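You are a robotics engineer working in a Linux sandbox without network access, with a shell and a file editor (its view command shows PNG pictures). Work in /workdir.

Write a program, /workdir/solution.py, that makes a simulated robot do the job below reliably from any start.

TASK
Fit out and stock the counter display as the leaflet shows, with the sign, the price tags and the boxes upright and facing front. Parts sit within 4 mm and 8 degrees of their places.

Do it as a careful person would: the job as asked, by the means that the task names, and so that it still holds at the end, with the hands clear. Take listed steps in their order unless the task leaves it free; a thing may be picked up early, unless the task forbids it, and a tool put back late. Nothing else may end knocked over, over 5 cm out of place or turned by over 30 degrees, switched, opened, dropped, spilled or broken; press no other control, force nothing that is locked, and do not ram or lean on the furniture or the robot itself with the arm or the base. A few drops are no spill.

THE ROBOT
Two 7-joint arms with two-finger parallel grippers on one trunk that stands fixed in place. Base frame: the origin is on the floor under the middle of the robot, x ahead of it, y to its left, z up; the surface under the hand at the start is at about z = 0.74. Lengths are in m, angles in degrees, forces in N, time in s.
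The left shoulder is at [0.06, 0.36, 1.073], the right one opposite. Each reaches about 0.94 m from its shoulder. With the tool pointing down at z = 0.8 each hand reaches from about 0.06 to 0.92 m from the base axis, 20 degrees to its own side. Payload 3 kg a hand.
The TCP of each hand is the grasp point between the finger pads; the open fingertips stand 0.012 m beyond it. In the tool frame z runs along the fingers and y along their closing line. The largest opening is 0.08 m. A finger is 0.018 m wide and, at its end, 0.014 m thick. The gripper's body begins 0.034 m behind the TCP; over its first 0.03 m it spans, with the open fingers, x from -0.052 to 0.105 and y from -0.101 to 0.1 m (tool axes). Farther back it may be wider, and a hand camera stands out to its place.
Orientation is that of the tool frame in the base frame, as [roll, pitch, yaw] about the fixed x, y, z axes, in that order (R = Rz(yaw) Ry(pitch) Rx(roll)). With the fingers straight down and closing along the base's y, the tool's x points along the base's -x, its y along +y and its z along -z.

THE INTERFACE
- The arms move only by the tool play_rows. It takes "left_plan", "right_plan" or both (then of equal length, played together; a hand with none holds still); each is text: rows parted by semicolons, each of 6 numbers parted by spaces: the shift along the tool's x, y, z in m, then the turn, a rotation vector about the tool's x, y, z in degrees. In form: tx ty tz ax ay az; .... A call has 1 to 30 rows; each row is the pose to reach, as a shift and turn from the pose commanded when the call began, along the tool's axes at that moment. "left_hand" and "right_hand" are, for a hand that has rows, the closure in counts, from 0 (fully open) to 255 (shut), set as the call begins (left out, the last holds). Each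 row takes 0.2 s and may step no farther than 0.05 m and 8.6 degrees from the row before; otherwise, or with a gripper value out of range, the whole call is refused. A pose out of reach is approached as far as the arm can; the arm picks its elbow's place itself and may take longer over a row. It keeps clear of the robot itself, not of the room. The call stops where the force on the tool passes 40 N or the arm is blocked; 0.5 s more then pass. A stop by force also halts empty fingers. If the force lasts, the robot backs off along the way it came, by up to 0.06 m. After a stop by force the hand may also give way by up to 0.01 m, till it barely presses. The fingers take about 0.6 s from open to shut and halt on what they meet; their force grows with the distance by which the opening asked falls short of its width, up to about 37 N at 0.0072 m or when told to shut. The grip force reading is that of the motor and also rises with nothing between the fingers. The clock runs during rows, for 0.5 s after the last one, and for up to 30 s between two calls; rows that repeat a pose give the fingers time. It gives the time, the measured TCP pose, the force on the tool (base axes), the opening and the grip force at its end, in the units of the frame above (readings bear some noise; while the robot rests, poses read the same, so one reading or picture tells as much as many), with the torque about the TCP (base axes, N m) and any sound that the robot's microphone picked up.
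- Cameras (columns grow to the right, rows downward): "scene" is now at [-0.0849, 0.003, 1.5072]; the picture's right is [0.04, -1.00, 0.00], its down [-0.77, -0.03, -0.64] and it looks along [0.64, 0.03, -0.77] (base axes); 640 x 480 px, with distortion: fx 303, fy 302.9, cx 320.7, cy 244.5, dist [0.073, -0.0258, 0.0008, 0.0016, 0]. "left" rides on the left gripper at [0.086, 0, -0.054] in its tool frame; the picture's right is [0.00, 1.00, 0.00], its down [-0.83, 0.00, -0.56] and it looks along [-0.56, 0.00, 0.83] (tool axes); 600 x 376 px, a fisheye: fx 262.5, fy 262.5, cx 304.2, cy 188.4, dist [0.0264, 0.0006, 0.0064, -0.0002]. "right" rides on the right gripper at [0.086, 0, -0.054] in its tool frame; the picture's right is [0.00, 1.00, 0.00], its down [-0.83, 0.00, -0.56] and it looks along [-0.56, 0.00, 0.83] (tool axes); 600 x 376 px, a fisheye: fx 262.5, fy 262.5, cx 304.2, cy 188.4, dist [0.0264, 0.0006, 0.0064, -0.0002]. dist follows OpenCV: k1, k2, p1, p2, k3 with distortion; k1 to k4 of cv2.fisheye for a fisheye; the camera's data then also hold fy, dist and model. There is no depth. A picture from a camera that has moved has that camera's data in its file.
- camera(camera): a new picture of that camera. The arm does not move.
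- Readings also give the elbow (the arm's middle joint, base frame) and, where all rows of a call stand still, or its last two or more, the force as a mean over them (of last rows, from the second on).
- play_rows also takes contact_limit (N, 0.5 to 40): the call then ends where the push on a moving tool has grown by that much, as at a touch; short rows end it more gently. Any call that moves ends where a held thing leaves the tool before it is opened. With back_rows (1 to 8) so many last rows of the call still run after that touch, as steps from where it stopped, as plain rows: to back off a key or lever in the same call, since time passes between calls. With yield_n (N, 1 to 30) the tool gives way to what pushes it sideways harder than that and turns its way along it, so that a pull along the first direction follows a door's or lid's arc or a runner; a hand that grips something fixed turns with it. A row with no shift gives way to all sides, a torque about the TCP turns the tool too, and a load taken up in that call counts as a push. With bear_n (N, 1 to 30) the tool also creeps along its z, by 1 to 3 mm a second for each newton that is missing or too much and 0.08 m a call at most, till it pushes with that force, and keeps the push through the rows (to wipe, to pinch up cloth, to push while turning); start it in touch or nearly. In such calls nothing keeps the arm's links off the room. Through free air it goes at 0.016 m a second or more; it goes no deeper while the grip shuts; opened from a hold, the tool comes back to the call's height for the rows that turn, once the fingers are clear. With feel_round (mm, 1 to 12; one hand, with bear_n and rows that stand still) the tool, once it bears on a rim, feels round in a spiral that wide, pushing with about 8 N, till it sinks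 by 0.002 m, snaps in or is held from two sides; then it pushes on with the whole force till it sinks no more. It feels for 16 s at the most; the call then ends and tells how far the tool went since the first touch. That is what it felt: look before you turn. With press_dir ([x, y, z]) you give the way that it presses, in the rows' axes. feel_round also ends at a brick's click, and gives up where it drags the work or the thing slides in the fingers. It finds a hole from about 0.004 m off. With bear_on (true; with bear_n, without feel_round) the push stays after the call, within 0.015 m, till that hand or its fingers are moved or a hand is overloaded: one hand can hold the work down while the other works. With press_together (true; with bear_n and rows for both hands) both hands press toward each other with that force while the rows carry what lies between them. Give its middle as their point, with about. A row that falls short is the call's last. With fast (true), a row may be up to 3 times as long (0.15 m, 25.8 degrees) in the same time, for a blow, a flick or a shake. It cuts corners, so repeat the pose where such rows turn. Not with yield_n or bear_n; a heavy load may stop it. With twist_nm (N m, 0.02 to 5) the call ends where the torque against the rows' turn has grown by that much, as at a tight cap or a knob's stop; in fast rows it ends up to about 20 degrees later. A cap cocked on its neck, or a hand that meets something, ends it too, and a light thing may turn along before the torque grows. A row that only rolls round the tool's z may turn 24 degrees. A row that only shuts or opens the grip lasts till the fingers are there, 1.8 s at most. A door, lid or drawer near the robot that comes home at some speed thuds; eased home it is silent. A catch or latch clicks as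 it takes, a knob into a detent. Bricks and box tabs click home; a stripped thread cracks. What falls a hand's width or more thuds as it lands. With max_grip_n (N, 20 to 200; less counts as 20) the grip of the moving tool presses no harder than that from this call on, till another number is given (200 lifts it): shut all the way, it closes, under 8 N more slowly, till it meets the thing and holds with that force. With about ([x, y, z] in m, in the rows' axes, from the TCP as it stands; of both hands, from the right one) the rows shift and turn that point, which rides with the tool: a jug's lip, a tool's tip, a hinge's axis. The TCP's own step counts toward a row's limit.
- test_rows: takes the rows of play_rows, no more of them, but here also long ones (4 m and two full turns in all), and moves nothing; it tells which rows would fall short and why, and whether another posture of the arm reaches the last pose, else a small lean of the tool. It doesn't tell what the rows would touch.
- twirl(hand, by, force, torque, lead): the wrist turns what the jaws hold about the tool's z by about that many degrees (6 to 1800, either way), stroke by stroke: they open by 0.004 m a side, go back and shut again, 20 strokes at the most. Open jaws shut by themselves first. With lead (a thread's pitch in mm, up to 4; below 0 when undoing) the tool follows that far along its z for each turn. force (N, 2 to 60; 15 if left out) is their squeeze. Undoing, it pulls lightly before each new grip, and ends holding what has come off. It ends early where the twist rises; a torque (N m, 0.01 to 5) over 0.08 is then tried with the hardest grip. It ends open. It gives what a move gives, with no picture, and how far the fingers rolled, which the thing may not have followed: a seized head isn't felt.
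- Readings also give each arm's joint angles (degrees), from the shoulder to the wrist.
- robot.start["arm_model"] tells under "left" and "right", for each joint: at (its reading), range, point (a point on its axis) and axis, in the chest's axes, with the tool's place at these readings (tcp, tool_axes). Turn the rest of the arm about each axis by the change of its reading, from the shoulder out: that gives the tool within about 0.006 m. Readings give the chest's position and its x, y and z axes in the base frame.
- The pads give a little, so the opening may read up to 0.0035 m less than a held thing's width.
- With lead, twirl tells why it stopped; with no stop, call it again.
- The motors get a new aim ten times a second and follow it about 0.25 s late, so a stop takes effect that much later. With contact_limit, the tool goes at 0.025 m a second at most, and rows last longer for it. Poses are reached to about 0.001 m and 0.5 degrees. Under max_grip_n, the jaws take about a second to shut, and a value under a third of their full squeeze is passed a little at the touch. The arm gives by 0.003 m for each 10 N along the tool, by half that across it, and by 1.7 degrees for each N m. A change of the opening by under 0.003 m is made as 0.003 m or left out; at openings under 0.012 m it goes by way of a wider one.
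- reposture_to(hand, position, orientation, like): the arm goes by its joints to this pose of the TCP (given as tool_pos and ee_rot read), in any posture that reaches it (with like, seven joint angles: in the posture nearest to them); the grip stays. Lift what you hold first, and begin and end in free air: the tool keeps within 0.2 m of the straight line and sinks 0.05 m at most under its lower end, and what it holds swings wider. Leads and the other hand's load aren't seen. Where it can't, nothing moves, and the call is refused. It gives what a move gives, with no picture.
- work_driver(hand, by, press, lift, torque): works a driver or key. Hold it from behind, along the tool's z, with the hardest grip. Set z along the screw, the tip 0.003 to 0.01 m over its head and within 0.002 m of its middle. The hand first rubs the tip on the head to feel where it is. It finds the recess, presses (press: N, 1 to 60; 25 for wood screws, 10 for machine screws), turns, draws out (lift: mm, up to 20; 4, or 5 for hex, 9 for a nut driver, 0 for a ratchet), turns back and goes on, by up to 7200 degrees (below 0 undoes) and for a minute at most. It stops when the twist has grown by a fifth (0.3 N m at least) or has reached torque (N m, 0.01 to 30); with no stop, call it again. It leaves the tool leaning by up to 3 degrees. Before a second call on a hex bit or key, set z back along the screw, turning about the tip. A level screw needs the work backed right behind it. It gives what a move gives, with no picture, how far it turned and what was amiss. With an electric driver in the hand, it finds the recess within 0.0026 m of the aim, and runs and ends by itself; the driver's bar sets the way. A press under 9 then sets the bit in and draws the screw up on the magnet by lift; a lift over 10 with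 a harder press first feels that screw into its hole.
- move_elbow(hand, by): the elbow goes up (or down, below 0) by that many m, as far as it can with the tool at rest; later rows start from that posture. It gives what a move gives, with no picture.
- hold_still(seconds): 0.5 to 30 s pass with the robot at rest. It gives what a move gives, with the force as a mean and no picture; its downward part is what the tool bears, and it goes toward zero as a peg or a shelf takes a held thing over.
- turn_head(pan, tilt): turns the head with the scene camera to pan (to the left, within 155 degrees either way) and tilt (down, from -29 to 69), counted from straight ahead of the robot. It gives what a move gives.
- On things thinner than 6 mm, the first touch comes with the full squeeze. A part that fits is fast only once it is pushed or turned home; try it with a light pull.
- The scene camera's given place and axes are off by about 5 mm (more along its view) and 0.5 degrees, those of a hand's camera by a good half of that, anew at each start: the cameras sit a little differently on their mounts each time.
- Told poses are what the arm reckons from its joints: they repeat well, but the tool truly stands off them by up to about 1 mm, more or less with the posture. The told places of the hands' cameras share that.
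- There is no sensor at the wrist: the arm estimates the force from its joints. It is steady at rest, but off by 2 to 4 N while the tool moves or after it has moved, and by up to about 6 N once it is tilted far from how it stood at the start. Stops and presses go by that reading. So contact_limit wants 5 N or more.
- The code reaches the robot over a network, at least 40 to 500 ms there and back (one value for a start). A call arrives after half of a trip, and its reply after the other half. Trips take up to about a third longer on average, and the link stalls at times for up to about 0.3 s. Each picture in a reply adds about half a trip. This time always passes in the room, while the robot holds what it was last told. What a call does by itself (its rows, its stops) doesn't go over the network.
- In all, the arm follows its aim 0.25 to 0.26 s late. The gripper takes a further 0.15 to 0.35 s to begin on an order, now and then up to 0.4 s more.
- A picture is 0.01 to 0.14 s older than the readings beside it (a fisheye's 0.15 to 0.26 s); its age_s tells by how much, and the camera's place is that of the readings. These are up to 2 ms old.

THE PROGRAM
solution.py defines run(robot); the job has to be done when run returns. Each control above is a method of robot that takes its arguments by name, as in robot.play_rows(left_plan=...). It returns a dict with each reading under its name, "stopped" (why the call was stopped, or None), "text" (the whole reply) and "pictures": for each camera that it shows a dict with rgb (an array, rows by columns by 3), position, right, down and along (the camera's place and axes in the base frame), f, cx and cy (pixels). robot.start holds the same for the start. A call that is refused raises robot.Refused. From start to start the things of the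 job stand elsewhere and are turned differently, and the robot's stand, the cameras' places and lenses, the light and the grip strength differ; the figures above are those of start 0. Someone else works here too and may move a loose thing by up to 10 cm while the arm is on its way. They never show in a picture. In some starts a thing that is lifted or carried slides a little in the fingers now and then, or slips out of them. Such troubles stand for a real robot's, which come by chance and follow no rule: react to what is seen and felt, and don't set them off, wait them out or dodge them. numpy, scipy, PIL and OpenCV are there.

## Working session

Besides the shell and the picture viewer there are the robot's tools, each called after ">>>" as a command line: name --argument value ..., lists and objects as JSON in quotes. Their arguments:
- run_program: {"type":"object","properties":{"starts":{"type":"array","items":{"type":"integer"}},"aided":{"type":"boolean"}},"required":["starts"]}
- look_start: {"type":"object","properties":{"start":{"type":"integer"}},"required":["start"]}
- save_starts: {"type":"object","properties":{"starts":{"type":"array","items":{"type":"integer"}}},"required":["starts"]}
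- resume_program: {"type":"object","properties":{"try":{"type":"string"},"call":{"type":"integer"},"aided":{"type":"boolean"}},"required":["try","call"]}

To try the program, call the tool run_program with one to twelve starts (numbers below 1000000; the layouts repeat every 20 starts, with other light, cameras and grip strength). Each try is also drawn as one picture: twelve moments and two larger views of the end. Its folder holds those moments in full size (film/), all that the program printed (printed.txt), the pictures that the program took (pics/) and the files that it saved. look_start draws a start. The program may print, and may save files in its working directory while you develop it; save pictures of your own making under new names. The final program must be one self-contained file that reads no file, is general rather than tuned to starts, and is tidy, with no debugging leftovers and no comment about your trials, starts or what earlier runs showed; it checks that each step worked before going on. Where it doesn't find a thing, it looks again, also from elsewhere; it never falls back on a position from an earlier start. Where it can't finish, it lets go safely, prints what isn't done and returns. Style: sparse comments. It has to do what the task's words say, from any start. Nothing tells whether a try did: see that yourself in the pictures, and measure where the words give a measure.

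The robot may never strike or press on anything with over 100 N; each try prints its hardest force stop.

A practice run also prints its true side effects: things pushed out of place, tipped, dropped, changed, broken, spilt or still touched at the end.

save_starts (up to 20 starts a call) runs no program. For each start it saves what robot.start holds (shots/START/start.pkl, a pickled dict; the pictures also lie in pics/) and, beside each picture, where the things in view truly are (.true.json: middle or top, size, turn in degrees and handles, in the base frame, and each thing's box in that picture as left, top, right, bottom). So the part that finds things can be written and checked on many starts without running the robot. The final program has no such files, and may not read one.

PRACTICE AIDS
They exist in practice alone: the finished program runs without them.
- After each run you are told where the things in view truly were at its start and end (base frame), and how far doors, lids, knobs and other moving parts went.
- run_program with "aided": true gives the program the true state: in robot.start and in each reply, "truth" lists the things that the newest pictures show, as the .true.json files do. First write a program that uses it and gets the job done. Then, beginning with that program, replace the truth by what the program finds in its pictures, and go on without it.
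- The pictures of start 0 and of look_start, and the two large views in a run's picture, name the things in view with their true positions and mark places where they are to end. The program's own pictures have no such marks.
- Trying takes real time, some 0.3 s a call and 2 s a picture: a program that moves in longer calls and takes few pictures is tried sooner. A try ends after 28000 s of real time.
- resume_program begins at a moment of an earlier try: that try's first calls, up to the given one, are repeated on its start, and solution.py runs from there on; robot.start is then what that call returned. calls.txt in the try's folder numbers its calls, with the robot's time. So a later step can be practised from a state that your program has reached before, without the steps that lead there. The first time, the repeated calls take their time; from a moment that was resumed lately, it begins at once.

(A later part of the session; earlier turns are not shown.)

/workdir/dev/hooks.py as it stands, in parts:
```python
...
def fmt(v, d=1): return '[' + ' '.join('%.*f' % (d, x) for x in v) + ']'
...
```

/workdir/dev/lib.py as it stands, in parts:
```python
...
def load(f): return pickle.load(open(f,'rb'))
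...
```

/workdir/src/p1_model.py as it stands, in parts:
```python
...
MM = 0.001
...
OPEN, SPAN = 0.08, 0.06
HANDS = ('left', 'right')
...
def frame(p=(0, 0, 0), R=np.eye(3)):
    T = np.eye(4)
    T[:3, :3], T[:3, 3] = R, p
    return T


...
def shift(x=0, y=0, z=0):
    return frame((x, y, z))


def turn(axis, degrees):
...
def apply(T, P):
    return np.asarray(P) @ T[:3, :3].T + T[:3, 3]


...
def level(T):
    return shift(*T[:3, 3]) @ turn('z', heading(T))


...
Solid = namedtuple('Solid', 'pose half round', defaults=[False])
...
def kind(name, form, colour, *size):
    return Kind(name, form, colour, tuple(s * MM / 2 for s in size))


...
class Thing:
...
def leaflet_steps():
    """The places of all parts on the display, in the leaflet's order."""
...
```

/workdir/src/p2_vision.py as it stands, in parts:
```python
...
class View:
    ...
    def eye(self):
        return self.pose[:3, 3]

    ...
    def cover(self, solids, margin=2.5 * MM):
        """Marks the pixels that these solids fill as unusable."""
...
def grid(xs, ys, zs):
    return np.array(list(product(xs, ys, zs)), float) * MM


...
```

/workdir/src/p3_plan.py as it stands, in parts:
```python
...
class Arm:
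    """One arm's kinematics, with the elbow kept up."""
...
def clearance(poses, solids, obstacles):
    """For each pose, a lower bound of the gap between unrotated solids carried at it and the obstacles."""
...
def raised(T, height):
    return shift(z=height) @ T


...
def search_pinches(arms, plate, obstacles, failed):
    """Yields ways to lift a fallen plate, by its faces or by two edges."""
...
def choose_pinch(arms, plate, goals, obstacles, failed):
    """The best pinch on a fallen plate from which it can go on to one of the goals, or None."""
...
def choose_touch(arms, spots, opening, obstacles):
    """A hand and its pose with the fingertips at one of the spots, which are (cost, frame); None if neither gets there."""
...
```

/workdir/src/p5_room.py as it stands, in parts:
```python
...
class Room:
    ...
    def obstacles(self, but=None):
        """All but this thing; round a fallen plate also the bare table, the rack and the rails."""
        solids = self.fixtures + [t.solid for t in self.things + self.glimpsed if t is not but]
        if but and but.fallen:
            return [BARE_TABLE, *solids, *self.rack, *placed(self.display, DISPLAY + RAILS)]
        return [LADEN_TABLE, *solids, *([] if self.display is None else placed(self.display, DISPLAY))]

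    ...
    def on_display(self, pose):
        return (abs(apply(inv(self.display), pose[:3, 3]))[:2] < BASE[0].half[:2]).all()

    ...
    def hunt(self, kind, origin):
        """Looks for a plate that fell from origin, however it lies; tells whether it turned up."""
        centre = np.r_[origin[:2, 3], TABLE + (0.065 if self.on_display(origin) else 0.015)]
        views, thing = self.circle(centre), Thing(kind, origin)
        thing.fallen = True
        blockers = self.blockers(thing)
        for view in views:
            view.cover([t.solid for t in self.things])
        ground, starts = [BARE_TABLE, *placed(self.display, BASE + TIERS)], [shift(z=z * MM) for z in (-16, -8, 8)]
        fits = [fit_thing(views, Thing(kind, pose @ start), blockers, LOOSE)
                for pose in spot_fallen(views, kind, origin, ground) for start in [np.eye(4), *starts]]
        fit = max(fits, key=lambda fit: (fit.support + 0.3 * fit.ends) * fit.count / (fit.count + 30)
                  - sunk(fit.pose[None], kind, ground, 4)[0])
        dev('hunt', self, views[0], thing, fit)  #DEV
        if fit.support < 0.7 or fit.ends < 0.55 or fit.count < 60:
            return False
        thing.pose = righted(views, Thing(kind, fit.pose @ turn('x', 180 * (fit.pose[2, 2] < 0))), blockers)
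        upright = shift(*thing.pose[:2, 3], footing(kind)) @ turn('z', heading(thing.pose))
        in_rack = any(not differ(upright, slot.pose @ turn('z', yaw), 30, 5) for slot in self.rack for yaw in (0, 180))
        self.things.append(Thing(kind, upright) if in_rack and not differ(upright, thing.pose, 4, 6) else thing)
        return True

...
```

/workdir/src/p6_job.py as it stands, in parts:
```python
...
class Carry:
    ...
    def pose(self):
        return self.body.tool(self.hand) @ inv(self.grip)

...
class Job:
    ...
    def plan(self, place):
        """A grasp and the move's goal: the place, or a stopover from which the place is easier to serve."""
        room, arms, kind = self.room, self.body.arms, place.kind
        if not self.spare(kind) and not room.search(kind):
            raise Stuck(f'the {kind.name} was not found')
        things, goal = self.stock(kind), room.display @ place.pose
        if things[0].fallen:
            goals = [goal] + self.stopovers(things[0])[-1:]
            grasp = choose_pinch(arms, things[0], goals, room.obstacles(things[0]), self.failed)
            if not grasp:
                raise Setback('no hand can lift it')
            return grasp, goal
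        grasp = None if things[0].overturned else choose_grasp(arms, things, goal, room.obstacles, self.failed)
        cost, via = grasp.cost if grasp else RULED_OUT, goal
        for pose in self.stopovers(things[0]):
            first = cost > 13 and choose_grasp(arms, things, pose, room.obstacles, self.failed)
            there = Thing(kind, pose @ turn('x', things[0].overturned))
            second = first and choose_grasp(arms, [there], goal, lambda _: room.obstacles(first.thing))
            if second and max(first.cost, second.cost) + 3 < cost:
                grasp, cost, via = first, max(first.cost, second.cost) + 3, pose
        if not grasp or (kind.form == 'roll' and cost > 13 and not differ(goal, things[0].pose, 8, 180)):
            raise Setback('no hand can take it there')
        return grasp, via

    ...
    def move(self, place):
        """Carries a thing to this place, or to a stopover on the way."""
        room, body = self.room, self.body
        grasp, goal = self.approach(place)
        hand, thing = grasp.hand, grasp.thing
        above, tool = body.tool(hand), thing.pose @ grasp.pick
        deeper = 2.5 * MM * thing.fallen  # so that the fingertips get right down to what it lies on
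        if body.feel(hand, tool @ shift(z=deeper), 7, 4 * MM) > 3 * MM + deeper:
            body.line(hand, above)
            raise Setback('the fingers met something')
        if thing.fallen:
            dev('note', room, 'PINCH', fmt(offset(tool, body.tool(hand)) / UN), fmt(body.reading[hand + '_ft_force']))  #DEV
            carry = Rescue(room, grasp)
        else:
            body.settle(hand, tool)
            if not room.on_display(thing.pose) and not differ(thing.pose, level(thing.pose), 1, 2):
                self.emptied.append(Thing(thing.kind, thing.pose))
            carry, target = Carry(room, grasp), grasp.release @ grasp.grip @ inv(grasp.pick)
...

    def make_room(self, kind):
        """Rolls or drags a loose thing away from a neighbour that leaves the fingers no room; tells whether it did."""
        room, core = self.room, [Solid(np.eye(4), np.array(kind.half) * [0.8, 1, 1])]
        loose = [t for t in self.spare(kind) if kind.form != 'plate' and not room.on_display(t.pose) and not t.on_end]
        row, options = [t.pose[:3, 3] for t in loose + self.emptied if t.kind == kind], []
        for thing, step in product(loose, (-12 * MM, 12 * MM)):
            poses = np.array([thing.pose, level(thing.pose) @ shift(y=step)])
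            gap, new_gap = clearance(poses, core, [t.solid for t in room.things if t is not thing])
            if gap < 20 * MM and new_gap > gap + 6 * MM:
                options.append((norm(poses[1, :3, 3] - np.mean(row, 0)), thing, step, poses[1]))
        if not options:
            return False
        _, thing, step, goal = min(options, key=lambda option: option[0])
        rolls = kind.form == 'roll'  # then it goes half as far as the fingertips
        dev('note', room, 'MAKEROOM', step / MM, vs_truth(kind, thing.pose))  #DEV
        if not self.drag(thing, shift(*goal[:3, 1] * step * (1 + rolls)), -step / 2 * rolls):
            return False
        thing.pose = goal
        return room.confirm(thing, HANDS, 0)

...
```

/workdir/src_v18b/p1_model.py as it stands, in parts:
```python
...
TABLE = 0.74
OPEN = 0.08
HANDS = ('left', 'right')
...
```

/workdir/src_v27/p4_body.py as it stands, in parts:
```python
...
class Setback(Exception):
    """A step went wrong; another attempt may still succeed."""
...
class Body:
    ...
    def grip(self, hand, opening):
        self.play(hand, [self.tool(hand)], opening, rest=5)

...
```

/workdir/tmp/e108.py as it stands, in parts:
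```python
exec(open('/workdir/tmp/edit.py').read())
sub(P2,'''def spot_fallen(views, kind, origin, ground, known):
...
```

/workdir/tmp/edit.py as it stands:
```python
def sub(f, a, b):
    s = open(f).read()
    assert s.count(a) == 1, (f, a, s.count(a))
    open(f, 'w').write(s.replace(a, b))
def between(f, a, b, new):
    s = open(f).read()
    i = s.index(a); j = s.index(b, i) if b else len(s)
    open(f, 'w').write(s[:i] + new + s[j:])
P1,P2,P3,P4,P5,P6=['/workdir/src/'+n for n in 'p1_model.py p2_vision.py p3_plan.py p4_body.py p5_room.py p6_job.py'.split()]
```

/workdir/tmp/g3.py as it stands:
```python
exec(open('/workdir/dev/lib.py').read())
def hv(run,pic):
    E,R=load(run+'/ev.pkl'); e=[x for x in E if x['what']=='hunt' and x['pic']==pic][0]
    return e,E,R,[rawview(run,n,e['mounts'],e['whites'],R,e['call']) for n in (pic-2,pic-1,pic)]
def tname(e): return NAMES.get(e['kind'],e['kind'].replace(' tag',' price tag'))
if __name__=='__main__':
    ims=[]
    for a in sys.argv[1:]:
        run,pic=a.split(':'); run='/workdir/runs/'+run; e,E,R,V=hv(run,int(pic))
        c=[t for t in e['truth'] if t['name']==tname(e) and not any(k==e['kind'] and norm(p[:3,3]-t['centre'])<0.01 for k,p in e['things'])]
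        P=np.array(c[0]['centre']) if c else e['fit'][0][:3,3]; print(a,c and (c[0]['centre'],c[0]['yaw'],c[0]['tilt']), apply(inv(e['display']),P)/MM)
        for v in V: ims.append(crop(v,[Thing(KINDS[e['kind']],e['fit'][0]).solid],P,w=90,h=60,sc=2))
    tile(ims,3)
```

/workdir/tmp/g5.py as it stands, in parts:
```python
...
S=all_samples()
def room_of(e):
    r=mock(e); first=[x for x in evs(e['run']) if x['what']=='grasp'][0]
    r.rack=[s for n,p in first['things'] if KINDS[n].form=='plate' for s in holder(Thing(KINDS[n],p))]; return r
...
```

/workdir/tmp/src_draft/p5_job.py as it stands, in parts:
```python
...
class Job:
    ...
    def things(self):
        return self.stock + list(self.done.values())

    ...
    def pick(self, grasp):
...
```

```bash
cd /workdir; cat src/p1_model.py; cat tmp/f2.py; cat dev/drops2.py
```

```text
"""Fits out and stocks the counter display as its leaflet shows."""
from collections import namedtuple
from contextlib import suppress
from itertools import chain, cycle, product

import cv2
import numpy as np
from numpy.linalg import inv, norm
from scipy.ndimage import gaussian_filter1d, map_coordinates
from scipy.spatial.transform import Rotation

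MM = 0.001
DEG = np.pi / 180
TABLE = 0.74
OPEN, SPAN = 0.08, 0.06
HANDS = ('left', 'right')
RANDOM = np.random.default_rng(0)


# ---------------------------------------------------------------- geometry

def frame(p=(0, 0, 0), R=np.eye(3)):
    T = np.eye(4)
    T[:3, :3], T[:3, 3] = R, p
    return T


def frames(p, R):
    T = np.tile(np.eye(4), (len(R), 1, 1))
    T[:, :3, :3], T[:, :3, 3] = R, p
    return T


def turns(axes, degrees):
    return Rotation.from_euler(axes, np.reshape(degrees, (-1, len(axes))), degrees=True).as_matrix()


def jolts(count, sigma):
    d = RANDOM.normal(size=(count, 6)) * sigma
    return frames(d[:, :3], Rotation.from_rotvec(d[:, 3:]).as_matrix())


def shift(x=0, y=0, z=0):
    return frame((x, y, z))


def turn(axis, degrees):
    i = 'xyz'.index(axis)
    j, k = (i + 1) % 3, (i + 2) % 3
    T = np.eye(4)
    T[j, j] = T[k, k] = np.cos(degrees * DEG)
    T[k, j] = np.sin(degrees * DEG)
    T[j, k] = -T[k, j]
    return T


def nudge(d):
    return frame(d[:3], Rotation.from_rotvec(d[3:6]).as_matrix())


def offset(A, B):
    """Shift and rotation vector that lead from pose A to pose B, in A's axes."""
    T = inv(A) @ B
    return np.r_[T[:3, 3], Rotation.from_matrix(T[:3, :3]).as_rotvec()]


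def differ(A, B, mm, degrees):
    d = offset(A, B)
    return norm(d[:3]) > mm * MM or norm(d[3:]) > degrees * DEG


def blend(A, B, t):
    return A @ nudge(offset(A, B) * t)


def apply(T, P):
    return np.asarray(P) @ T[:3, :3].T + T[:3, 3]


def unit(v):
    return v / (norm(v, axis=-1, keepdims=True) + 1e-12)


def heading(T):
    return np.arctan2(T[1, 0], T[0, 0]) / DEG


def level(T):
    return shift(*T[:3, 3]) @ turn('z', heading(T))


DOWN = turn('y', 180)

# A box, or if round a cylinder along its x axis.
Solid = namedtuple('Solid', 'pose half round', defaults=[False])


def block(x0, x1, y0, y1, z0, z1):
    lo, hi = np.array([x0, y0, z0]) * MM, np.array([x1, y1, z1]) * MM
    return Solid(frame((lo + hi) / 2), abs(hi - lo) / 2)


def placed(T, solids):
    return [s._replace(pose=T @ s.pose) for s in solids]


# ---------------------------------------------------------------- the kit
# A thing's x runs along it, its z up, and its printed front faces -y.

Kind = namedtuple('Kind', 'name form colour half')


def kind(name, form, colour, *size):
    return Kind(name, form, colour, tuple(s * MM / 2 for s in size))


DIVIDER = kind('divider', 'plate', 'blue', 110, 4, 68)
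SIGN = kind('sign', 'plate', 'orange', 200, 3, 150)
TAGS = {c: kind(c + ' tag', 'plate', c, 72, 3, 58) for c in ('yellow', 'green', 'white', 'red')}
BOX = kind('box', 'box', 'yellow', 200, 45, 45)
GREEN, RED, SILVER = (kind(c + ' roll', 'roll', c, 198.5, 46, 46) for c in ('green', 'red', 'silver'))
BEVEL = 3.5 * MM


class Thing:
    def __init__(self, kind, pose):
        self.kind, self.pose = kind, pose
        self.overturned = 0  # the turn about x from this pose to a box's true one, if its top is not up
        self.fallen = False  # whether it is a plate that is not in a slot

    @property
    def solid(self):
        return Solid(self.pose, np.array(self.kind.half), self.kind.form == 'roll')

    @property
    def on_end(self):
        return self.kind == BOX and abs(self.pose[2, 0]) > 0.99


def tilt(pose):
    """By how many degrees a pose is rolled about its x."""
    return np.arctan2(pose[2, 1], pose[2, 2]) / DEG


def flips(kind):
    """The turns about the vertical that leave a thing as good as it was."""
    return (0, 180) if kind.form == 'roll' or kind == DIVIDER else (0,)


def tipped(kind, end, degrees):
    """The move that tips a thing up about the foot of its end 1 or -1."""
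    foot = shift(end * kind.half[0], 0, -kind.half[2])
    return foot @ turn('y', end * degrees) @ inv(foot)


# The display's x runs to the right, its y to the back and its z up from the table; in mm.
LOWER, UPPER = (-73.1, 24.8), (74.8, 85.4)
LOWER_TAGS, UPPER_TAGS, SIGN_SLOT = (-145.7, 9.8), (2.2, 70), (147.3, 85)
BAY = 112.5

HOLDERS = [block(-6.2, 6.2, y - 60, y + 60, z, z + 15) for y, z in (LOWER, UPPER)]
HOLDERS += [block(x - 41, x + 41, y - 5.7, y + 5.7, z, z + 15)
            for x in (-BAY, BAY) for y, z in (LOWER_TAGS, UPPER_TAGS)]
HOLDERS += [block(-105, 105, SIGN_SLOT[0] - 5.6, SIGN_SLOT[0] + 5.6, 85, 114.6)]
BASE = [block(-222, 222, -153.5, 153.5, 0, 9.6)]
TIERS = [block(-222, 222, -140, -4, 10, LOWER[1]), block(-222, 222, -4, 153, 10, 70),
         block(-222, 222, 8.1, 153, 70, UPPER[1])]
WALLS = [block(s * 218.5, s * 222, y - 64, y + 64, z, z + 30) for s in (-1, 1) for y, z in (LOWER, UPPER)]
DISPLAY = HOLDERS + BASE + TIERS + WALLS
RAILS = [block(x - 89, x + 89, y + d - 5, y + d + 5, z, z + 9)
         for x, (y, z) in ((-BAY, LOWER), (BAY, LOWER), (BAY, UPPER)) for d in (-51, -12, 12, 51)]

LEAFLET = Solid(turn('x', -27.5) @ shift(z=0.15), np.array([0.21, 0.005, 0.15]))

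Place = namedtuple('Place', 'name kind pose')


def seat_pose(kind, x, y, foot):
    return shift(x * MM, y * MM, (foot - 0.8) * MM + kind.half[2])


def leaflet_steps():
    """The places of all parts on the display, in the leaflet's order."""
    steps = []

    def add(name, kind, x, y, foot, yaw=0):
        steps.append(Place(name, kind, seat_pose(kind, x, y, foot) @ turn('z', yaw)))

    def pair(name, kind, x, tier, spread):
        add(name + ', back', kind, x, tier[0] + spread, tier[1])
        add(name + ', front', kind, x, tier[0] - spread, tier[1])

    def top_roll(kind, x, tier):
        add(kind.name + ', top', kind, x, tier[0], tier[1] + 34)

    add('upper divider', DIVIDER, 0, *UPPER, yaw=90)
    add('lower divider', DIVIDER, 0, *LOWER, yaw=90)
    add('sign', SIGN, 0, *SIGN_SLOT)
    for colour, x, row in (('yellow', -BAY, UPPER_TAGS), ('green', BAY, UPPER_TAGS),
                           ('white', -BAY, LOWER_TAGS), ('red', BAY, LOWER_TAGS)):
        add(colour + ' tag', TAGS[colour], x, *row)
    pair('box', BOX, -BAY, UPPER, 30.75)
    pair('top box', BOX, -BAY, (UPPER[0], UPPER[1] + 45), 30.75)
    pair(GREEN.name, GREEN, BAY, UPPER, 31)
    top_roll(GREEN, BAY, UPPER)
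    pair(RED.name, RED, BAY, LOWER, 31)
    pair(SILVER.name, SILVER, -BAY, LOWER, 31)
    top_roll(RED, BAY, LOWER)
    top_roll(SILVER, -BAY, LOWER)
    return steps


# ---------------------------------------------------------------- the hand

CAMERA = frame((0.086, 0, -0.054), np.array([[0, 1, 0], [-0.8264, 0, -0.563], [-0.563, 0, 0.8264]]).T)
PALM = [block(-20, 20, -101, 101, -66, -34), block(-31, 31, -103, 103, -110, -66)]
WRIST = [block(20, 113, -16, 16, -110, -45), block(-53, -20, -16, 16, -85, -45),
         block(-26, 26, -103, 103, -155, -110), block(-26, 26, -46, 46, -260, -110),
         block(-38, 38, -37, 37, -260, -110), block(-46, 46, -26, 26, -260, -110)]


def other(hand):
    return HANDS[1 - HANDS.index(hand)]


def fingers(opening):
    y = opening / MM / 2
    return [block(-w, w, s * y, s * (y + thick), z0, z1) for s in (-1, 1)
            for w, thick, z0, z1 in ((9, 14.5, -7, 12), (9, 17.5, -12, -7), (10, 21, -18, -12), (11, 26, -34, -18))]


def pads(opening):
    y = opening / MM / 2
    return [block(-8.4, 8.6, s * (y - 0.2), s * (y + 8.9), -4.8, 11) for s in (-1, 1)]


def hand_solids(opening):
    return fingers(opening) + PALM + WRIST

__name__='x'; exec(open('/workdir/tmp/f1.py').read())
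import json
UN=np.array([MM]*3+[DEG]*3)
def dev(w,*a):
    if w=="hunt": print("   sup %.2f ends %.2f n %d"%(a[3].support,a[3].ends,a[3].count),a[3].pose[:3,3].round(3).tolist())
def fmt(v, d=1): return '[' + ' '.join('%.*f' % (d, x) for x in v) + ']'
def mock(e):
    r=Room(None,[p.kind for p in leaflet_steps()]); r.display=e['display']; r.things=[Thing(KINDS[k],p) for k,p in e['things']]
    r.rack=[Solid(*s) for s in e['rack']]; it=iter(e['views']); r.look_at=lambda *a,**k: next(it); return r
def good(S): return [(i,e) for i,e in enumerate(S) if i in (1,3,5,6,7,8,11,18,20,21,22,23,24,26,28,30,4,10,19) or i>30]
def report(i,e,r,ok,t0,ims):
    t=e['true'][0]; th=r.things[-1] if ok else None
    err=(th.pose[:3,3]-t['centre'])/MM if ok else [0]
    print(i,e['kind'],ok,fmt(err),'tilt',t['tilt'],ok and round(np.arccos(th.pose[2,2].clip(-1,1))/DEG),'yaw',t['yaw'],ok and round(heading(th.pose)),'%.1fs'%(time.time()-t0))
    P=np.array(t['centre']); v=min(e['views'],key=lambda v:norm(v.project(P[None])[0]-v.centre))
    im=crop(v,[th.solid] if ok else [],P,w=110,h=80,sc=1); cv2.putText(im,str(i),(3,18),0,0.6,(0,0,255),2); ims.append(im)
if len(sys.argv)>1 and sys.argv[1]=='go':
    S=samples(); ims=[]
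    for i,e in good(S):
        if sys.argv[2:] and str(i) not in sys.argv[2:]: continue
        r=mock(e); t0=time.time(); ok=r.hunt(KINDS[e['kind']],e['pose']); report(i,e,r,ok,t0,ims)
    tile(ims,6)


# ================= practice harness: let plates fall on purpose, then let the real recovery run
DROP = np.random.default_rng(int(time.time() * 1000) % 100000)
def drop_somewhere(carry, target):
    body, hand = carry.body, carry.hand
    phase = DROP.choice(3, p=[0.08, 0.82, 0.1]); tool = body.tool(hand)
    if phase == 0: body.line(hand, raised(tool, DROP.uniform(0.6, 1) * carry.headroom(tool)))
    else:
        carry.rise(); above = raised(target @ carry.grip, carry.headroom(target @ carry.grip))
        load = Solid(inv(carry.grip) @ shift(z=-12 * MM), np.array(carry.kind.half) + [0, 0, 12 * MM])
        rows = paced(body.route(hand, above, carry.room.obstacles(carry.thing), load), 0.042)
        k = len(rows) if phase == 2 else DROP.integers(2, max(len(rows) - 2, 3))
        body.play(hand, rows[:k])
        if phase == 2: body.line(hand, raised(above, -DROP.uniform(0, 0.035)) @ nudge(np.r_[DROP.normal(size=2) * 0.005, 0, 0, 0, 0]))
        else:
            body.play(hand, rows[k:k + 3], 0.02, rest=2); body.grip(hand, 0); return phase
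    body.grip(hand, 0.02); body.grip(hand, 0); return phase
def collect(job):
    room, body = job.room, job.body; room.survey(); plain = Carry.deliver; result = []
    for place in job.steps[:7]:
        todo = [place.kind != SIGN and DROP.random() < 0.6]
        def deliver(carry, target):
            if todo[0]:
                todo[0] = False; log('DROP', drop_somewhere(carry, target), '#%d' % STATE['calls']); raise Setback('dropped')
            return plain(carry, target)
        Carry.deliver = deliver; dropped = todo[0]
        try: job.fulfil(place); ok = True
        except Stuck as s: log('STUCK', s); ok = False; job.done[place.name] = (job.stock(place.kind) or [None])[0]
        if dropped: result.append((place.name, ok)); log('RESULT', place.name, ok, '#%d' % STATE['calls'])
    for hand in HANDS: room.park(hand)
    print(result)
def run(robot):
    try: spy = Spy(robot); collect(Job(spy)); final(spy)
    except Exception: log(traceback.format_exc()); print(traceback.format_exc()[-300:])
    pickle.dump((EV, REC), open('ev.pkl', 'wb'))
```

```bash
cd /workdir; timeout 560 python3 tmp/g5.py 2>&1 | cut -c1-150
```

```text
   sup 0.58 ends 0.76 n 199 0 white tag False [0.0] tilt 180 False yaw -97.0 False 4.2s
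   sup 1.00 ends 1.00 n 297 1 divider True [0.5 -0.3 2.1] tilt 95 83 yaw -4.0 -4 3.8s
   sup 0.95 ends 0.90 n 236 2 yellow tag True [0.6 1.0 1.4] tilt 64 62 yaw -95.0 -95 3.5s
   sup 1.00 ends 1.00 n 212 3 green tag True [0.5 -0.1 0.9] tilt 77 75 yaw -95.0 -94 3.6s
   sup 0.99 ends 0.98 n 200 4 red tag True [0.6 -0.3 2.1] tilt 90 89 yaw -92.0 -91 3.5s
   sup 0.84 ends 1.00 n 166 5 green tag True [-0.6 -0.7 2.3] tilt 90 88 yaw -93.0 -93 3.6s
   sup 0.98 ends 0.98 n 188 6 yellow tag True [0.3 0.4 1.9] tilt 90 92 yaw -90.0 -90 3.6s
   sup 0.49 ends 0.39 n 116 7 white tag False [0.0] tilt 0 False yaw -92.0 False 3.9s
   sup 0.97 ends 1.00 n 345 8 divider True [0.3 0.8 1.5] tilt 0 0 yaw -150.0 -150 3.9s
   sup 0.99 ends 0.98 n 241 9 white tag True [0.5 0.5 1.1] tilt 105 76 yaw -91.0 -91 3.8s
   sup 0.91 ends 0.98 n 219 10 red tag True [0.3 0.2 1.3] tilt 0 0 yaw -92.0 -92 3.9s
   sup 0.93 ends 0.80 n 254 11 divider True [-0.2 -0.3 1.6] tilt 90 90 yaw -88.0 -88 3.9s
   sup 0.92 ends 0.93 n 242 12 yellow tag True [0.1 0.1 -0.4] tilt 98 96 yaw 2.0 2 3.7s
   sup 1.00 ends 1.00 n 412 13 divider True [-0.0 -1.0 2.4] tilt 95 85 yaw -99.0 -98 4.1s
   sup 0.90 ends 0.80 n 185 14 yellow tag True [1.8 -1.4 0.5] tilt 57 56 yaw -8.0 -8 3.7s
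   sup 0.99 ends 0.99 n 175 15 red tag True [1.4 -1.6 -0.3] tilt 14 13 yaw -8.0 -8 3.7s
   sup 0.95 ends 0.90 n 172 16 yellow tag True [0.4 -0.2 0.9] tilt 0 0 yaw -95.0 -95 3.9s
   sup 0.95 ends 0.91 n 142 17 yellow tag True [-0.0 0.0 2.0] tilt 0 0 yaw -95.0 -95 3.8s
   sup 0.90 ends 0.82 n 174 18 green tag True [0.0 0.0 0.3] tilt 71 71 yaw -95.0 -94 3.7s
   sup 0.87 ends 0.89 n 124 19 green tag True [-0.0 -1.1 0.9] tilt 4 4 yaw -93.0 -93 3.7s
   sup 0.77 ends 0.67 n 149 20 white tag True [1.8 -0.3 -0.7] tilt 0 2 yaw -92.0 -92 4.1s
   sup 0.63 ends 0.64 n 86 21 red tag False [0.0] tilt 0 False yaw -90.0 False 3.9s
   sup 0.96 ends 0.99 n 178 22 divider True [0.2 -0.1 1.9] tilt 54 55 yaw -91.0 89 3.6s
   sup 1.00 ends 1.00 n 664 23 sign True [0.7 1.3 -0.9] tilt 0 0 yaw -91.0 -91 5.6s
   sup 0.34 ends 0.86 n 39 24 green tag False [0.0] tilt 56 False yaw -91.0 False 3.3s
   sup 0.48 ends 0.11 n 67 25 green tag False [0.0] tilt 57 False yaw -91.0 False 3.5s
   sup 0.51 ends 0.29 n 101 26 white tag False [0.0] tilt 73 False yaw -83.0 False 3.9s
   sup 0.99 ends 0.98 n 260 27 divider True [0.1 1.3 2.3] tilt 90 89 yaw -90.0 -90 3.9s
   sup 0.98 ends 0.97 n 196 28 green tag True [-0.1 0.6 1.2] tilt 65 63 yaw -90.0 -90 3.4s
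   sup 0.78 ends 0.75 n 194 29 white tag True [-0.2 1.0 2.4] tilt 100 101 yaw -92.0 -92 3.8s
   sup 0.95 ends 0.96 n 227 30 red tag True [-0.1 0.6 1.7] tilt 100 100 yaw -99.0 -99 3.3s
```

```bash
cd /workdir; cat tmp/g6.py; echo ------; cat tmp/g7.py; echo -----; cat tmp/g3.py; echo ----; cat tmp/g1.py
```

```text
import sys; a0=sys.argv[1:]; sys.argv=['x','lib']
exec(open('/workdir/tmp/g5.py').read())
ims=[]
for i in map(int,a0):
    e=S[i]; r=room_of(e); t=e['true'][0]; kind=KINDS[e['kind']]; th=Thing(kind,shift(*t['centre'])@turn('z',t['yaw'])@turn('x',t['tilt'])); th.fallen=True
    for sg in (LOOSE,):
        f=fit_thing(e['views'],th,r.blockers(th),sg); print(i,'sup %.2f ends %.2f n %d'%(f.support,f.ends,f.count),fmt(offset(th.pose,f.pose)/UN))
    for v in e['views']: ims.append(crop(v,[Thing(kind,f.pose).solid],th.pose[:3,3],w=70,h=45,sc=2))
tile(ims,3)
------
import sys; a0=sys.argv[1:]; sys.argv=['x','lib']
exec(open('/workdir/tmp/g5.py').read())
ims=[]
def comps(views,kind,T):
    a, _, c = np.array(kind.half) / MM
    row, column = np.linspace(-0.8, 0.8, 5) * a, np.linspace(-0.6, 0.6, 3) * c
    parts = (grid(row, [0], both([c - 1.5])), grid(both([a - 1.5]), [0], column), grid(row, [0], [-0.7 * c]),
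             grid(row / 3, [0], [0.2 * c]), grid(row, [0], both([c + 6])), grid(both([a + 6]), [0], column))
    for v in views:
        own=np.where(v.usable, cv2.dilate(v.colour(kind.colour), np.ones((2, 2))), 0.3); uv=[v.project(apply(T,P)) for P in parts]
        print('     own',fmt([v.sample(own,p).mean() for p in uv],2),'edge',fmt([v.sample(v.colour('edge'),p).mean() for p in uv[:3]],2),'text %.2f facing %.2f'%(v.sample(v.colour('text'),uv[3]).mean(),unit(v.eye-T[:3,3])@T[:3,1]))
for i in map(int,a0):
    e=S[i]; r=room_of(e); t=e['true'][0]; kind=KINDS[e['kind']]; best=None
    for sgn in (1,-1):
        th=Thing(kind,shift(*t['centre'])@turn('z',t['yaw'])@turn('x',sgn*t['tilt'])); th.fallen=True
        f=fit_thing(e['views'],th,r.blockers(th),LOOSE)
        if best is None or f.support>best.support+0.02: best=f
    print(i,'true',fmt(best.pose[:3,3],3)); comps(e['views'],kind,best.pose)
    sp=spot_fallen(e['views'],kind,e['pose'],[BARE_TABLE,*placed(r.display,BASE+TIERS)],[]); print('  found',fmt(sp[0][:3,3],3),fmt(sp[0][:3,1],2)); comps(e['views'],kind,sp[0])
    for v in e['views']: ims.append(crop(v,[Thing(kind,sp[0]).solid],sp[0][:3,3],w=70,h=45,sc=2))
tile(ims,3)
-----
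exec(open('/workdir/dev/lib.py').read())
def hv(run,pic):
    E,R=load(run+'/ev.pkl'); e=[x for x in E if x['what']=='hunt' and x['pic']==pic][0]
    return e,E,R,[rawview(run,n,e['mounts'],e['whites'],R,e['call']) for n in (pic-2,pic-1,pic)]
def tname(e): return NAMES.get(e['kind'],e['kind'].replace(' tag',' price tag'))
if __name__=='__main__':
    ims=[]
    for a in sys.argv[1:]:
        run,pic=a.split(':'); run='/workdir/runs/'+run; e,E,R,V=hv(run,int(pic))
        c=[t for t in e['truth'] if t['name']==tname(e) and not any(k==e['kind'] and norm(p[:3,3]-t['centre'])<0.01 for k,p in e['things'])]
        P=np.array(c[0]['centre']) if c else e['fit'][0][:3,3]; print(a,c and (c[0]['centre'],c[0]['yaw'],c[0]['tilt']), apply(inv(e['display']),P)/MM)
        for v in V: ims.append(crop(v,[Thing(KINDS[e['kind']],e['fit'][0]).solid],P,w=90,h=60,sc=2))
    tile(ims,3)
----
import sys; args=sys.argv[1:]; sys.argv=['x']
exec(open('/workdir/tmp/f2.py').read())
S=samples(); F=load('/workdir/tmp/f4.pkl')
st=load(glob.glob('/workdir/shots/0/start.pkl')[0]); arms={h:Arm(st,h) for h in HANDS}
steps=leaflet_steps()
def setup(i):
    e=S[i]; pose,fallen,rack=F[i]
    r=mock(e); r.rack=[Solid(*s) for s in rack]; th=Thing(KINDS[e['kind']],pose); th.fallen=True; r.things.append(th)
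    place=[p for p in steps if p.name==e['place']][0]
    return e,r,th,r.display@place.pose
if __name__=='x' and 'lib' not in args:
  for i in F:
    if args and str(i) not in args: continue
    if not F[i][1]: continue
    e,r,th,goal=setup(i); t0=time.time()
    g=choose_pinch(arms,th,[goal],r.obstacles(th),[]); t1=time.time()
    print(i,e['kind'],'pos',fmt(th.pose[:3,3],3),'ny',fmt(th.pose[:3,1],2),'disp' if r.on_display(th.pose) else '',end=' ')
    if not g: print('NO PINCH %.1fs'%(t1-t0), fmt(sorted(p.cost for p in search_pinches(arms,th,r.obstacles(th),[]))[:4])); continue
    print(g.hand,'ax',g.side,'c%.1f'%g.cost,'tcp',fmt(g.pick[:3,3]/MM,0),'z',fmt(g.pick[:3,2],2),'w%.0f'%(g.wide/MM),'%.1fs'%(t1-t0))
    hand,grip=g.hand,g.grip
    for k in range(4):
        h=cheapest(search_relays(arms,hand,grip,th,[goal],r.obstacles(th)))
        print('      relay',h and (h.hand,'c%.1f'%h.cost,fmt(h.grip[:3,3]/MM,0),fmt(h.grip[:3,2],2),h.meeting is not None and [fmt(T[:3,2],2) for T in (h.meeting,h.meeting@inv(grip)@h.grip)]))
        if not h or h.meeting is None: break
        hand,grip=h.hand,h.grip
```

```bash
cd /workdir; python3 tmp/g6.py 21 24 25 26
```

```text
21 sup 0.68 ends 0.73 n 91 [0.3 1.1 -1.4 -0.1 0.4 -0.3]
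24 sup 0.96 ends 1.00 n 100 [-0.3 0.3 -0.5 0.6 -0.5 -0.4]
25 sup 0.99 ends 0.98 n 195 [0.0 1.6 0.8 -0.6 -0.6 0.2]
26 sup 0.93 ends 0.99 n 224 [-0.4 0.7 -0.1 32.4 -0.5 14.3]
```

View /workdir/tmp/a.png

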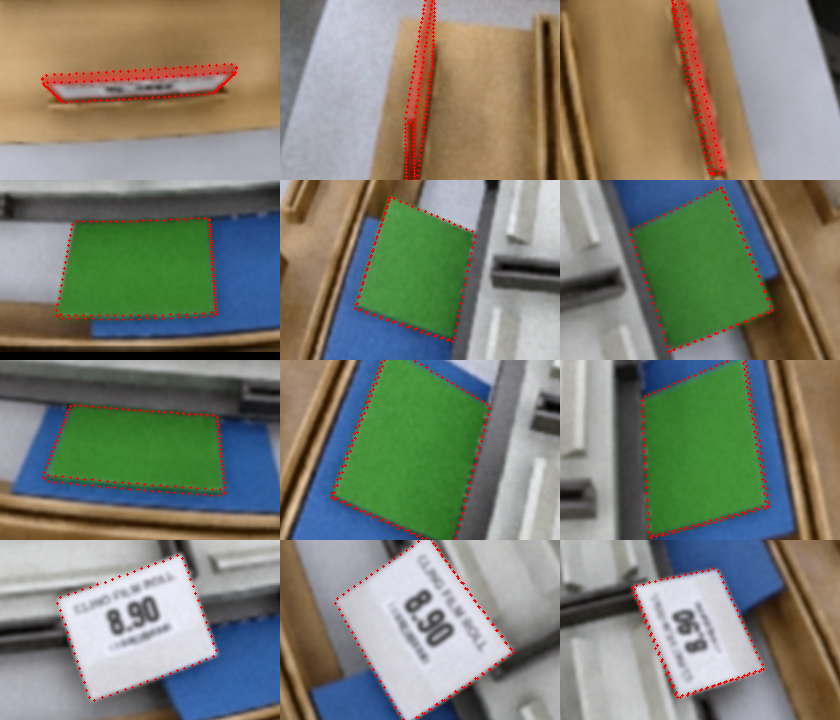

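```bash
cd /workdir; cat > tmp/e109.py <<'E'
exec(open('/workdir/tmp/edit.py').read())
sub(P5,"view.cover([t.solid for t in self.things])","view.cover([t.solid for t in self.things if not t.fallen])")
E
python3 tmp/e109.py; grep -n "fallen" dev/hooks.py | head; 
cat > tmp/h1.py <<'E'
import sys; a0=sys.argv[1:]; sys.argv=['x','lib']
exec(open('/workdir/tmp/g5.py').read())
F=load('/workdir/tmp/g5.pkl'); st=load('/workdir/shots/0/start.pkl'); arms={h:Arm(st,h) for h in HANDS}; steps=leaflet_steps()
def setup(i):
    e=S[i]; r=room_of(e); th=Thing(KINDS[e['kind']],F[i][0]); th.fallen=True; r.things.append(th)
    return e,r,th,r.display@[p for p in steps if p.name==e['place']][0].pose
if 'lib' not in a0:
  for i in F:
    if a0 and str(i) not in a0 or not F[i] or not F[i][1]: continue
    e,r,th,goal=setup(i); t0=time.time()
    g=choose_pinch(arms,th,[goal],r.obstacles(th),[]); t1=time.time()
    print(i,e['kind'],'pos',fmt(apply(inv(r.display),th.pose[:3,3])/MM,0),'nz %.2f'%th.pose[2,1],'disp' if r.on_display(th.pose) else '',end=' ')
    if not g: print('NO PINCH %.1fs'%(t1-t0), fmt(sorted(p.cost for p in search_pinches(arms,th,r.obstacles(th),[]))[:4])); continue
    print(g.hand,'ax',g.side,'c%.1f'%g.cost,'tcp',fmt(g.pick[:3,3]/MM,0),'z',fmt(g.pick[:3,2],2),'w%.0f'%(g.wide/MM),'%.1fs'%(t1-t0))
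E
timeout 560 python3 tmp/h1.py
```

```text
58:        v, t, f = a; log(pre, 'sup%.2f' % f.support, fmt(offset(t.pose, f.pose) / UN), 'e%.2f' % f.ends, vs_truth(t.kind, f.pose), *['th%.0f n%d' % (np.arctan2(f.pose[2, 1], f.pose[2, 2]) / DEG, f.count)] * bool(t.kind.form == 'plate' and (t.fallen or what in ('hunt', 'shown'))))
1 divider pos [-35 -66 41] nz 0.99 disp left ax 2 c11.9 tcp [-38 8 -0] z [0.11 -0.99 0.01] w80 12.8s
2 yellow tag pos [85 -176 16] nz -0.88  left ax 0 c22.2 tcp [-0 -5 15] z [0.00 0.95 -0.31] w80 14.1s
3 green tag pos [65 -57 35] nz 0.97 disp right ax 0 c23.1 tcp [0 7 21] z [0.00 -0.99 -0.10] w80 13.9s
4 red tag pos [-47 -190 3] nz -1.00  right ax 0 c16.1 tcp [-0 -10 -15] z [0.00 1.00 -0.02] w80 13.3s
5 green tag pos [48 -49 38] nz -1.00 disp NO PINCH 4.9s [186.9 190.9 209.4 247.2]
6 yellow tag pos [-58 -40 37] nz -1.00 disp right ax 0 c19.6 tcp [-0 -11 -18] z [0.04 1.00 0.05] w80 9.3s
8 divider pos [43 -113 70] nz -0.00 disp left ax 1 c3.5 tcp [-30 0 11] z [-0.00 0.00 -1.00] w34 13.5s
9 white tag pos [-113 -177 20] nz -0.97  right ax 0 c19.3 tcp [-0 -6 -5] z [-0.03 1.00 0.08] w80 13.7s
10 red tag pos [132 -140 55] nz -0.00 disp right ax 1 c0.8 tcp [-14 0 12] z [-0.01 -0.00 -1.00] w33 6.6s
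11 divider pos [-52 -61 38] nz 1.00 disp right ax 2 c36.0 tcp [11 11 -0] z [0.04 -1.00 -0.07] w76 8.0s
12 yellow tag pos [-113 26 91] nz -0.99 disp right ax 0 c10.0 tcp [-0 -7 -22] z [0.00 0.98 0.22] w80 9.7s
13 divider pos [36 78 103] nz 1.00 disp left ax 2 c13.9 tcp [36 9 -0] z [-0.08 -1.00 -0.00] w80 9.2s
14 yellow tag pos [-152 -29 42] nz -0.83 disp left ax 0 c22.6 tcp [-0 -4 15] z [-0.00 0.96 -0.27] w80 13.2s
15 red tag pos [113 -147 45] nz -0.00 disp right ax 1 c3.7 tcp [-27 0 17] z [0.41 -0.01 -0.91] w33 12.1s
16 yellow tag pos [-111 -8 54] nz -0.00 disp right ax 0 c32.7 tcp [-0 -10 23] z [-0.00 0.95 -0.30] w80 11.1s
17 yellow tag pos [-111 -7 55] nz 0.00 disp right ax 0 c37.4 tcp [-0 -11 24] z [-0.00 0.94 -0.34] w80 11.1s
18 green tag pos [59 -86 36] nz -0.94 disp NO PINCH 5.4s [146.5 146.7 160.3 179.9]
19 green tag pos [2 -141 38] nz -0.06 disp right ax 1 c2.5 tcp [28 0 18] z [-0.07 -0.01 -1.00] w33 8.2s
20 white tag pos [-87 -155 29] nz 0.03  left ax 1 c2.1 tcp [-13 0 25] z [0.01 -0.00 -1.00] w33 8.6s
22 divider pos [32 -182 23] nz -0.82  NO PINCH 4.0s [203.3 206.0 213.2 213.9]
23 sign pos [-15 -217 84] nz -0.00  left ax 1 c5.3 tcp [76 0 64] z [-0.18 -0.00 -0.98] w33 9.6s
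27 divider pos [-47 -104 42] nz -1.00 disp right ax 2 c12.2 tcp [28 -7 0] z [-0.06 1.00 0.00] w80 11.3s
28 green tag pos [-6 -165 16] nz -0.89  right ax 0 c31.1 tcp [-0 -11 14] z [0.01 1.00 0.04] w80 14.6s
29 white tag pos [62 -198 10] nz -0.98  right ax 0 c10.8 tcp [-0 -5 -13] z [0.02 0.97 0.22] w80 14.5s
30 red tag pos [-71 -188 9] nz -0.98  left ax 0 c11.7 tcp [-0 -6 -10] z [-0.00 0.98 0.19] w80 14.5s
```

```bash
cd /workdir; cat > tmp/e110.py <<'E'
exec(open('/workdir/tmp/edit.py').read())
sub(P6,"""            if not grasp:
                raise Setback('no hand can lift it')
""","""            if not grasp:
                self.pull_clear(things[0])
                raise Setback('no hand could lift it')
""")
sub(P6,"""        room, body = self.room, self.body
        spots = [(0.03 * abs(x), level(thing.pose) @ shift(x * MM, aside, thing.kind.half[2])) for x in range(-45, 46, 9)]
        press = choose_touch(body.arms, spots, SPAN, room.obstacles(thing))
        if not press:
            return False
        hand, tool = press
        body.grip(hand, SPAN)
""","""        room, body, span = self.room, self.body, (10 if thing.fallen else 60) * MM
        spots = [(0.03 * abs(x), level(thing.pose) @ shift(x * MM, aside, thing.kind.half[2])) for x in range(-45, 46, 9)]
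        if thing.fallen:
            spots = [(100 * norm(p), raised(frame(apply(thing.pose, p)), 2 * MM) @ turn('z', yaw))
                     for p in grid((-16, 0, 16), [0], (-12, 0, 12)) for yaw in range(0, 180, 15)]
        press = choose_touch(body.arms, spots, span, room.obstacles(thing))
        if not press:
            return False
        hand, tool = press
        body.grip(hand, span)
""")
sub(P6,"""    def make_room(self, kind):""","""    def pull_clear(self, plate):
        \"\"\"Drags a fallen plate to where the fingers have more room.\"\"\"
        obstacles, options = self.room.obstacles(plate), []
        for yaw, distance in product(range(0, 360, 90), (30 * MM, 65 * MM)):
            way = (self.room.display @ turn('z', yaw))[:3, 0] * distance
            path = np.array([shift(*way * t) @ plate.pose for t in np.linspace(0, 1, 7)])
            gaps = clearance(raised(path, 4 * MM), [Solid(np.eye(4), np.array(plate.kind.half))], obstacles)
            if gaps.min() > min(gaps[0], 0) - 3 * MM:
                pinches = search_pinches(self.body.arms, Thing(plate.kind, path[-1]), obstacles, [])
                options.append((min(pinch.cost for pinch in pinches) + 30 * distance, *way))
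        dev('note', self.room, 'PULL', str(np.round(sorted(options), 3).tolist()))  #DEV
        if options and self.drag(plate, shift(*min(options)[1:])):
            plate.pose = shift(*min(options)[1:]) @ plate.pose

    def make_room(self, kind):""")
sub(P1,"OPEN, SPAN = 0.08, 0.06","OPEN = 0.08")
E
python3 tmp/e110.py; grep -n SPAN src/* dev/*.py; cat > tmp/h2.py <<'E'
import sys; a1=sys.argv[1:]; sys.argv=['x','lib']
exec(open('/workdir/tmp/h1.py').read())
def dev(w,r,*a): print('    ',*a)
for i in map(int,a1):
    e,r,th,goal=setup(i); j=Job.__new__(Job); j.room=r; j.body=type('B',(),{'arms':arms})(); t0=time.time()
    def drag(p,m):
        spots = [(100 * norm(q), raised(frame(apply(p.pose, q)), 2 * MM) @ turn('z', yaw)) for q in grid((-16, 0, 16), [0], (-12, 0, 12)) for yaw in range(0, 180, 15)]
        pr=choose_touch(arms,spots,0.01,r.obstacles(p)); print('    touch',pr and (pr[0],fmt(apply(inv(p.pose),pr[1][:3,3])/MM),fmt(pr[1][:3,2],2))); return True
    j.drag=drag; j.pull_clear(th); print(i,'%.1fs'%(time.time()-t0), fmt(th.pose[:3,3],3))
E
python3 tmp/h2.py 5 18 22 11; python3 - <<'E'
import json,glob
t=json.load(open(glob.glob('/workdir/shots/0/pics/*scene.true.json')[0]))
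print(t if not isinstance(t,(list,dict)) else [ (x['name'],x.get('centre')) for x in (t if isinstance(t,list) else t.get('things',[]))])
E
```

```text
     PULL [[4.983, -0.065, 0.003, -0.0], [7.759, -0.003, -0.065, -0.0], [62.4, -0.03, 0.001, -0.0], [75.369, -0.001, -0.03, -0.0]]
    touch None
5 22.3s [0.496 -0.025 0.777]
     PULL [[4.454, -0.005, -0.065, 0.0], [16.476, -0.002, -0.03, 0.0]]
    touch None
18 10.9s [0.510 -0.086 0.775]
     PULL [[107.451, -0.002, -0.065, -0.0], [108.111, -0.001, -0.03, -0.0], [279.42, 0.001, 0.03, 0.0], [279.948, 0.002, 0.065, 0.0]]
    touch ('left', '[0.0 -13.0 -7.0]', '[-0.28 0.00 -0.96]')
22 16.1s [0.426 0.080 0.763]
     PULL [[2.935, -0.03, -0.001, -0.0], [2.94, 0.03, 0.001, 0.0], [3.974, 0.003, -0.065, -0.0], [4.26, -0.065, -0.003, -0.0], [4.398, 0.065, 0.003, 0.0], [7.606, 0.001, -0.03, -0.0]]
    touch ('right', '[-0.3 14.0 0.1]', '[0.00 0.00 -1.00]')
11 20.9s [0.662 0.070 0.778]
[('counter display', [0.699, -0.027, 0.797]), ('white price tag', [0.353, -0.029, 0.779]), ('red price tag', [0.366, 0.19, 0.779]), ('yellow price tag', [0.347, -0.139, 0.779]), ('green price tag', [0.359, 0.08, 0.779]), ('shelf divider', [0.424, 0.197, 0.784]), ('shelf divider', [0.404, -0.152, 0.784]), ('header sign', [0.414, 0.022, 0.825]), ('mini cling film roll', [0.412, 0.37, 0.767]), ('mini cling film roll', [0.413, 0.458, 0.767]), ('mini cling film roll', [0.413, 0.546, 0.767]), ('mini cling film box', [0.637, 0.349, 0.766]), ('mini cling film box', [0.637, 0.424, 0.766]), ('mini cling film box', [0.638, 0.499, 0.766]), ('mini cling film box', [0.638, 0.574, 0.766]), ('snack bag roll', [0.418, -0.309, 0.767])]
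```

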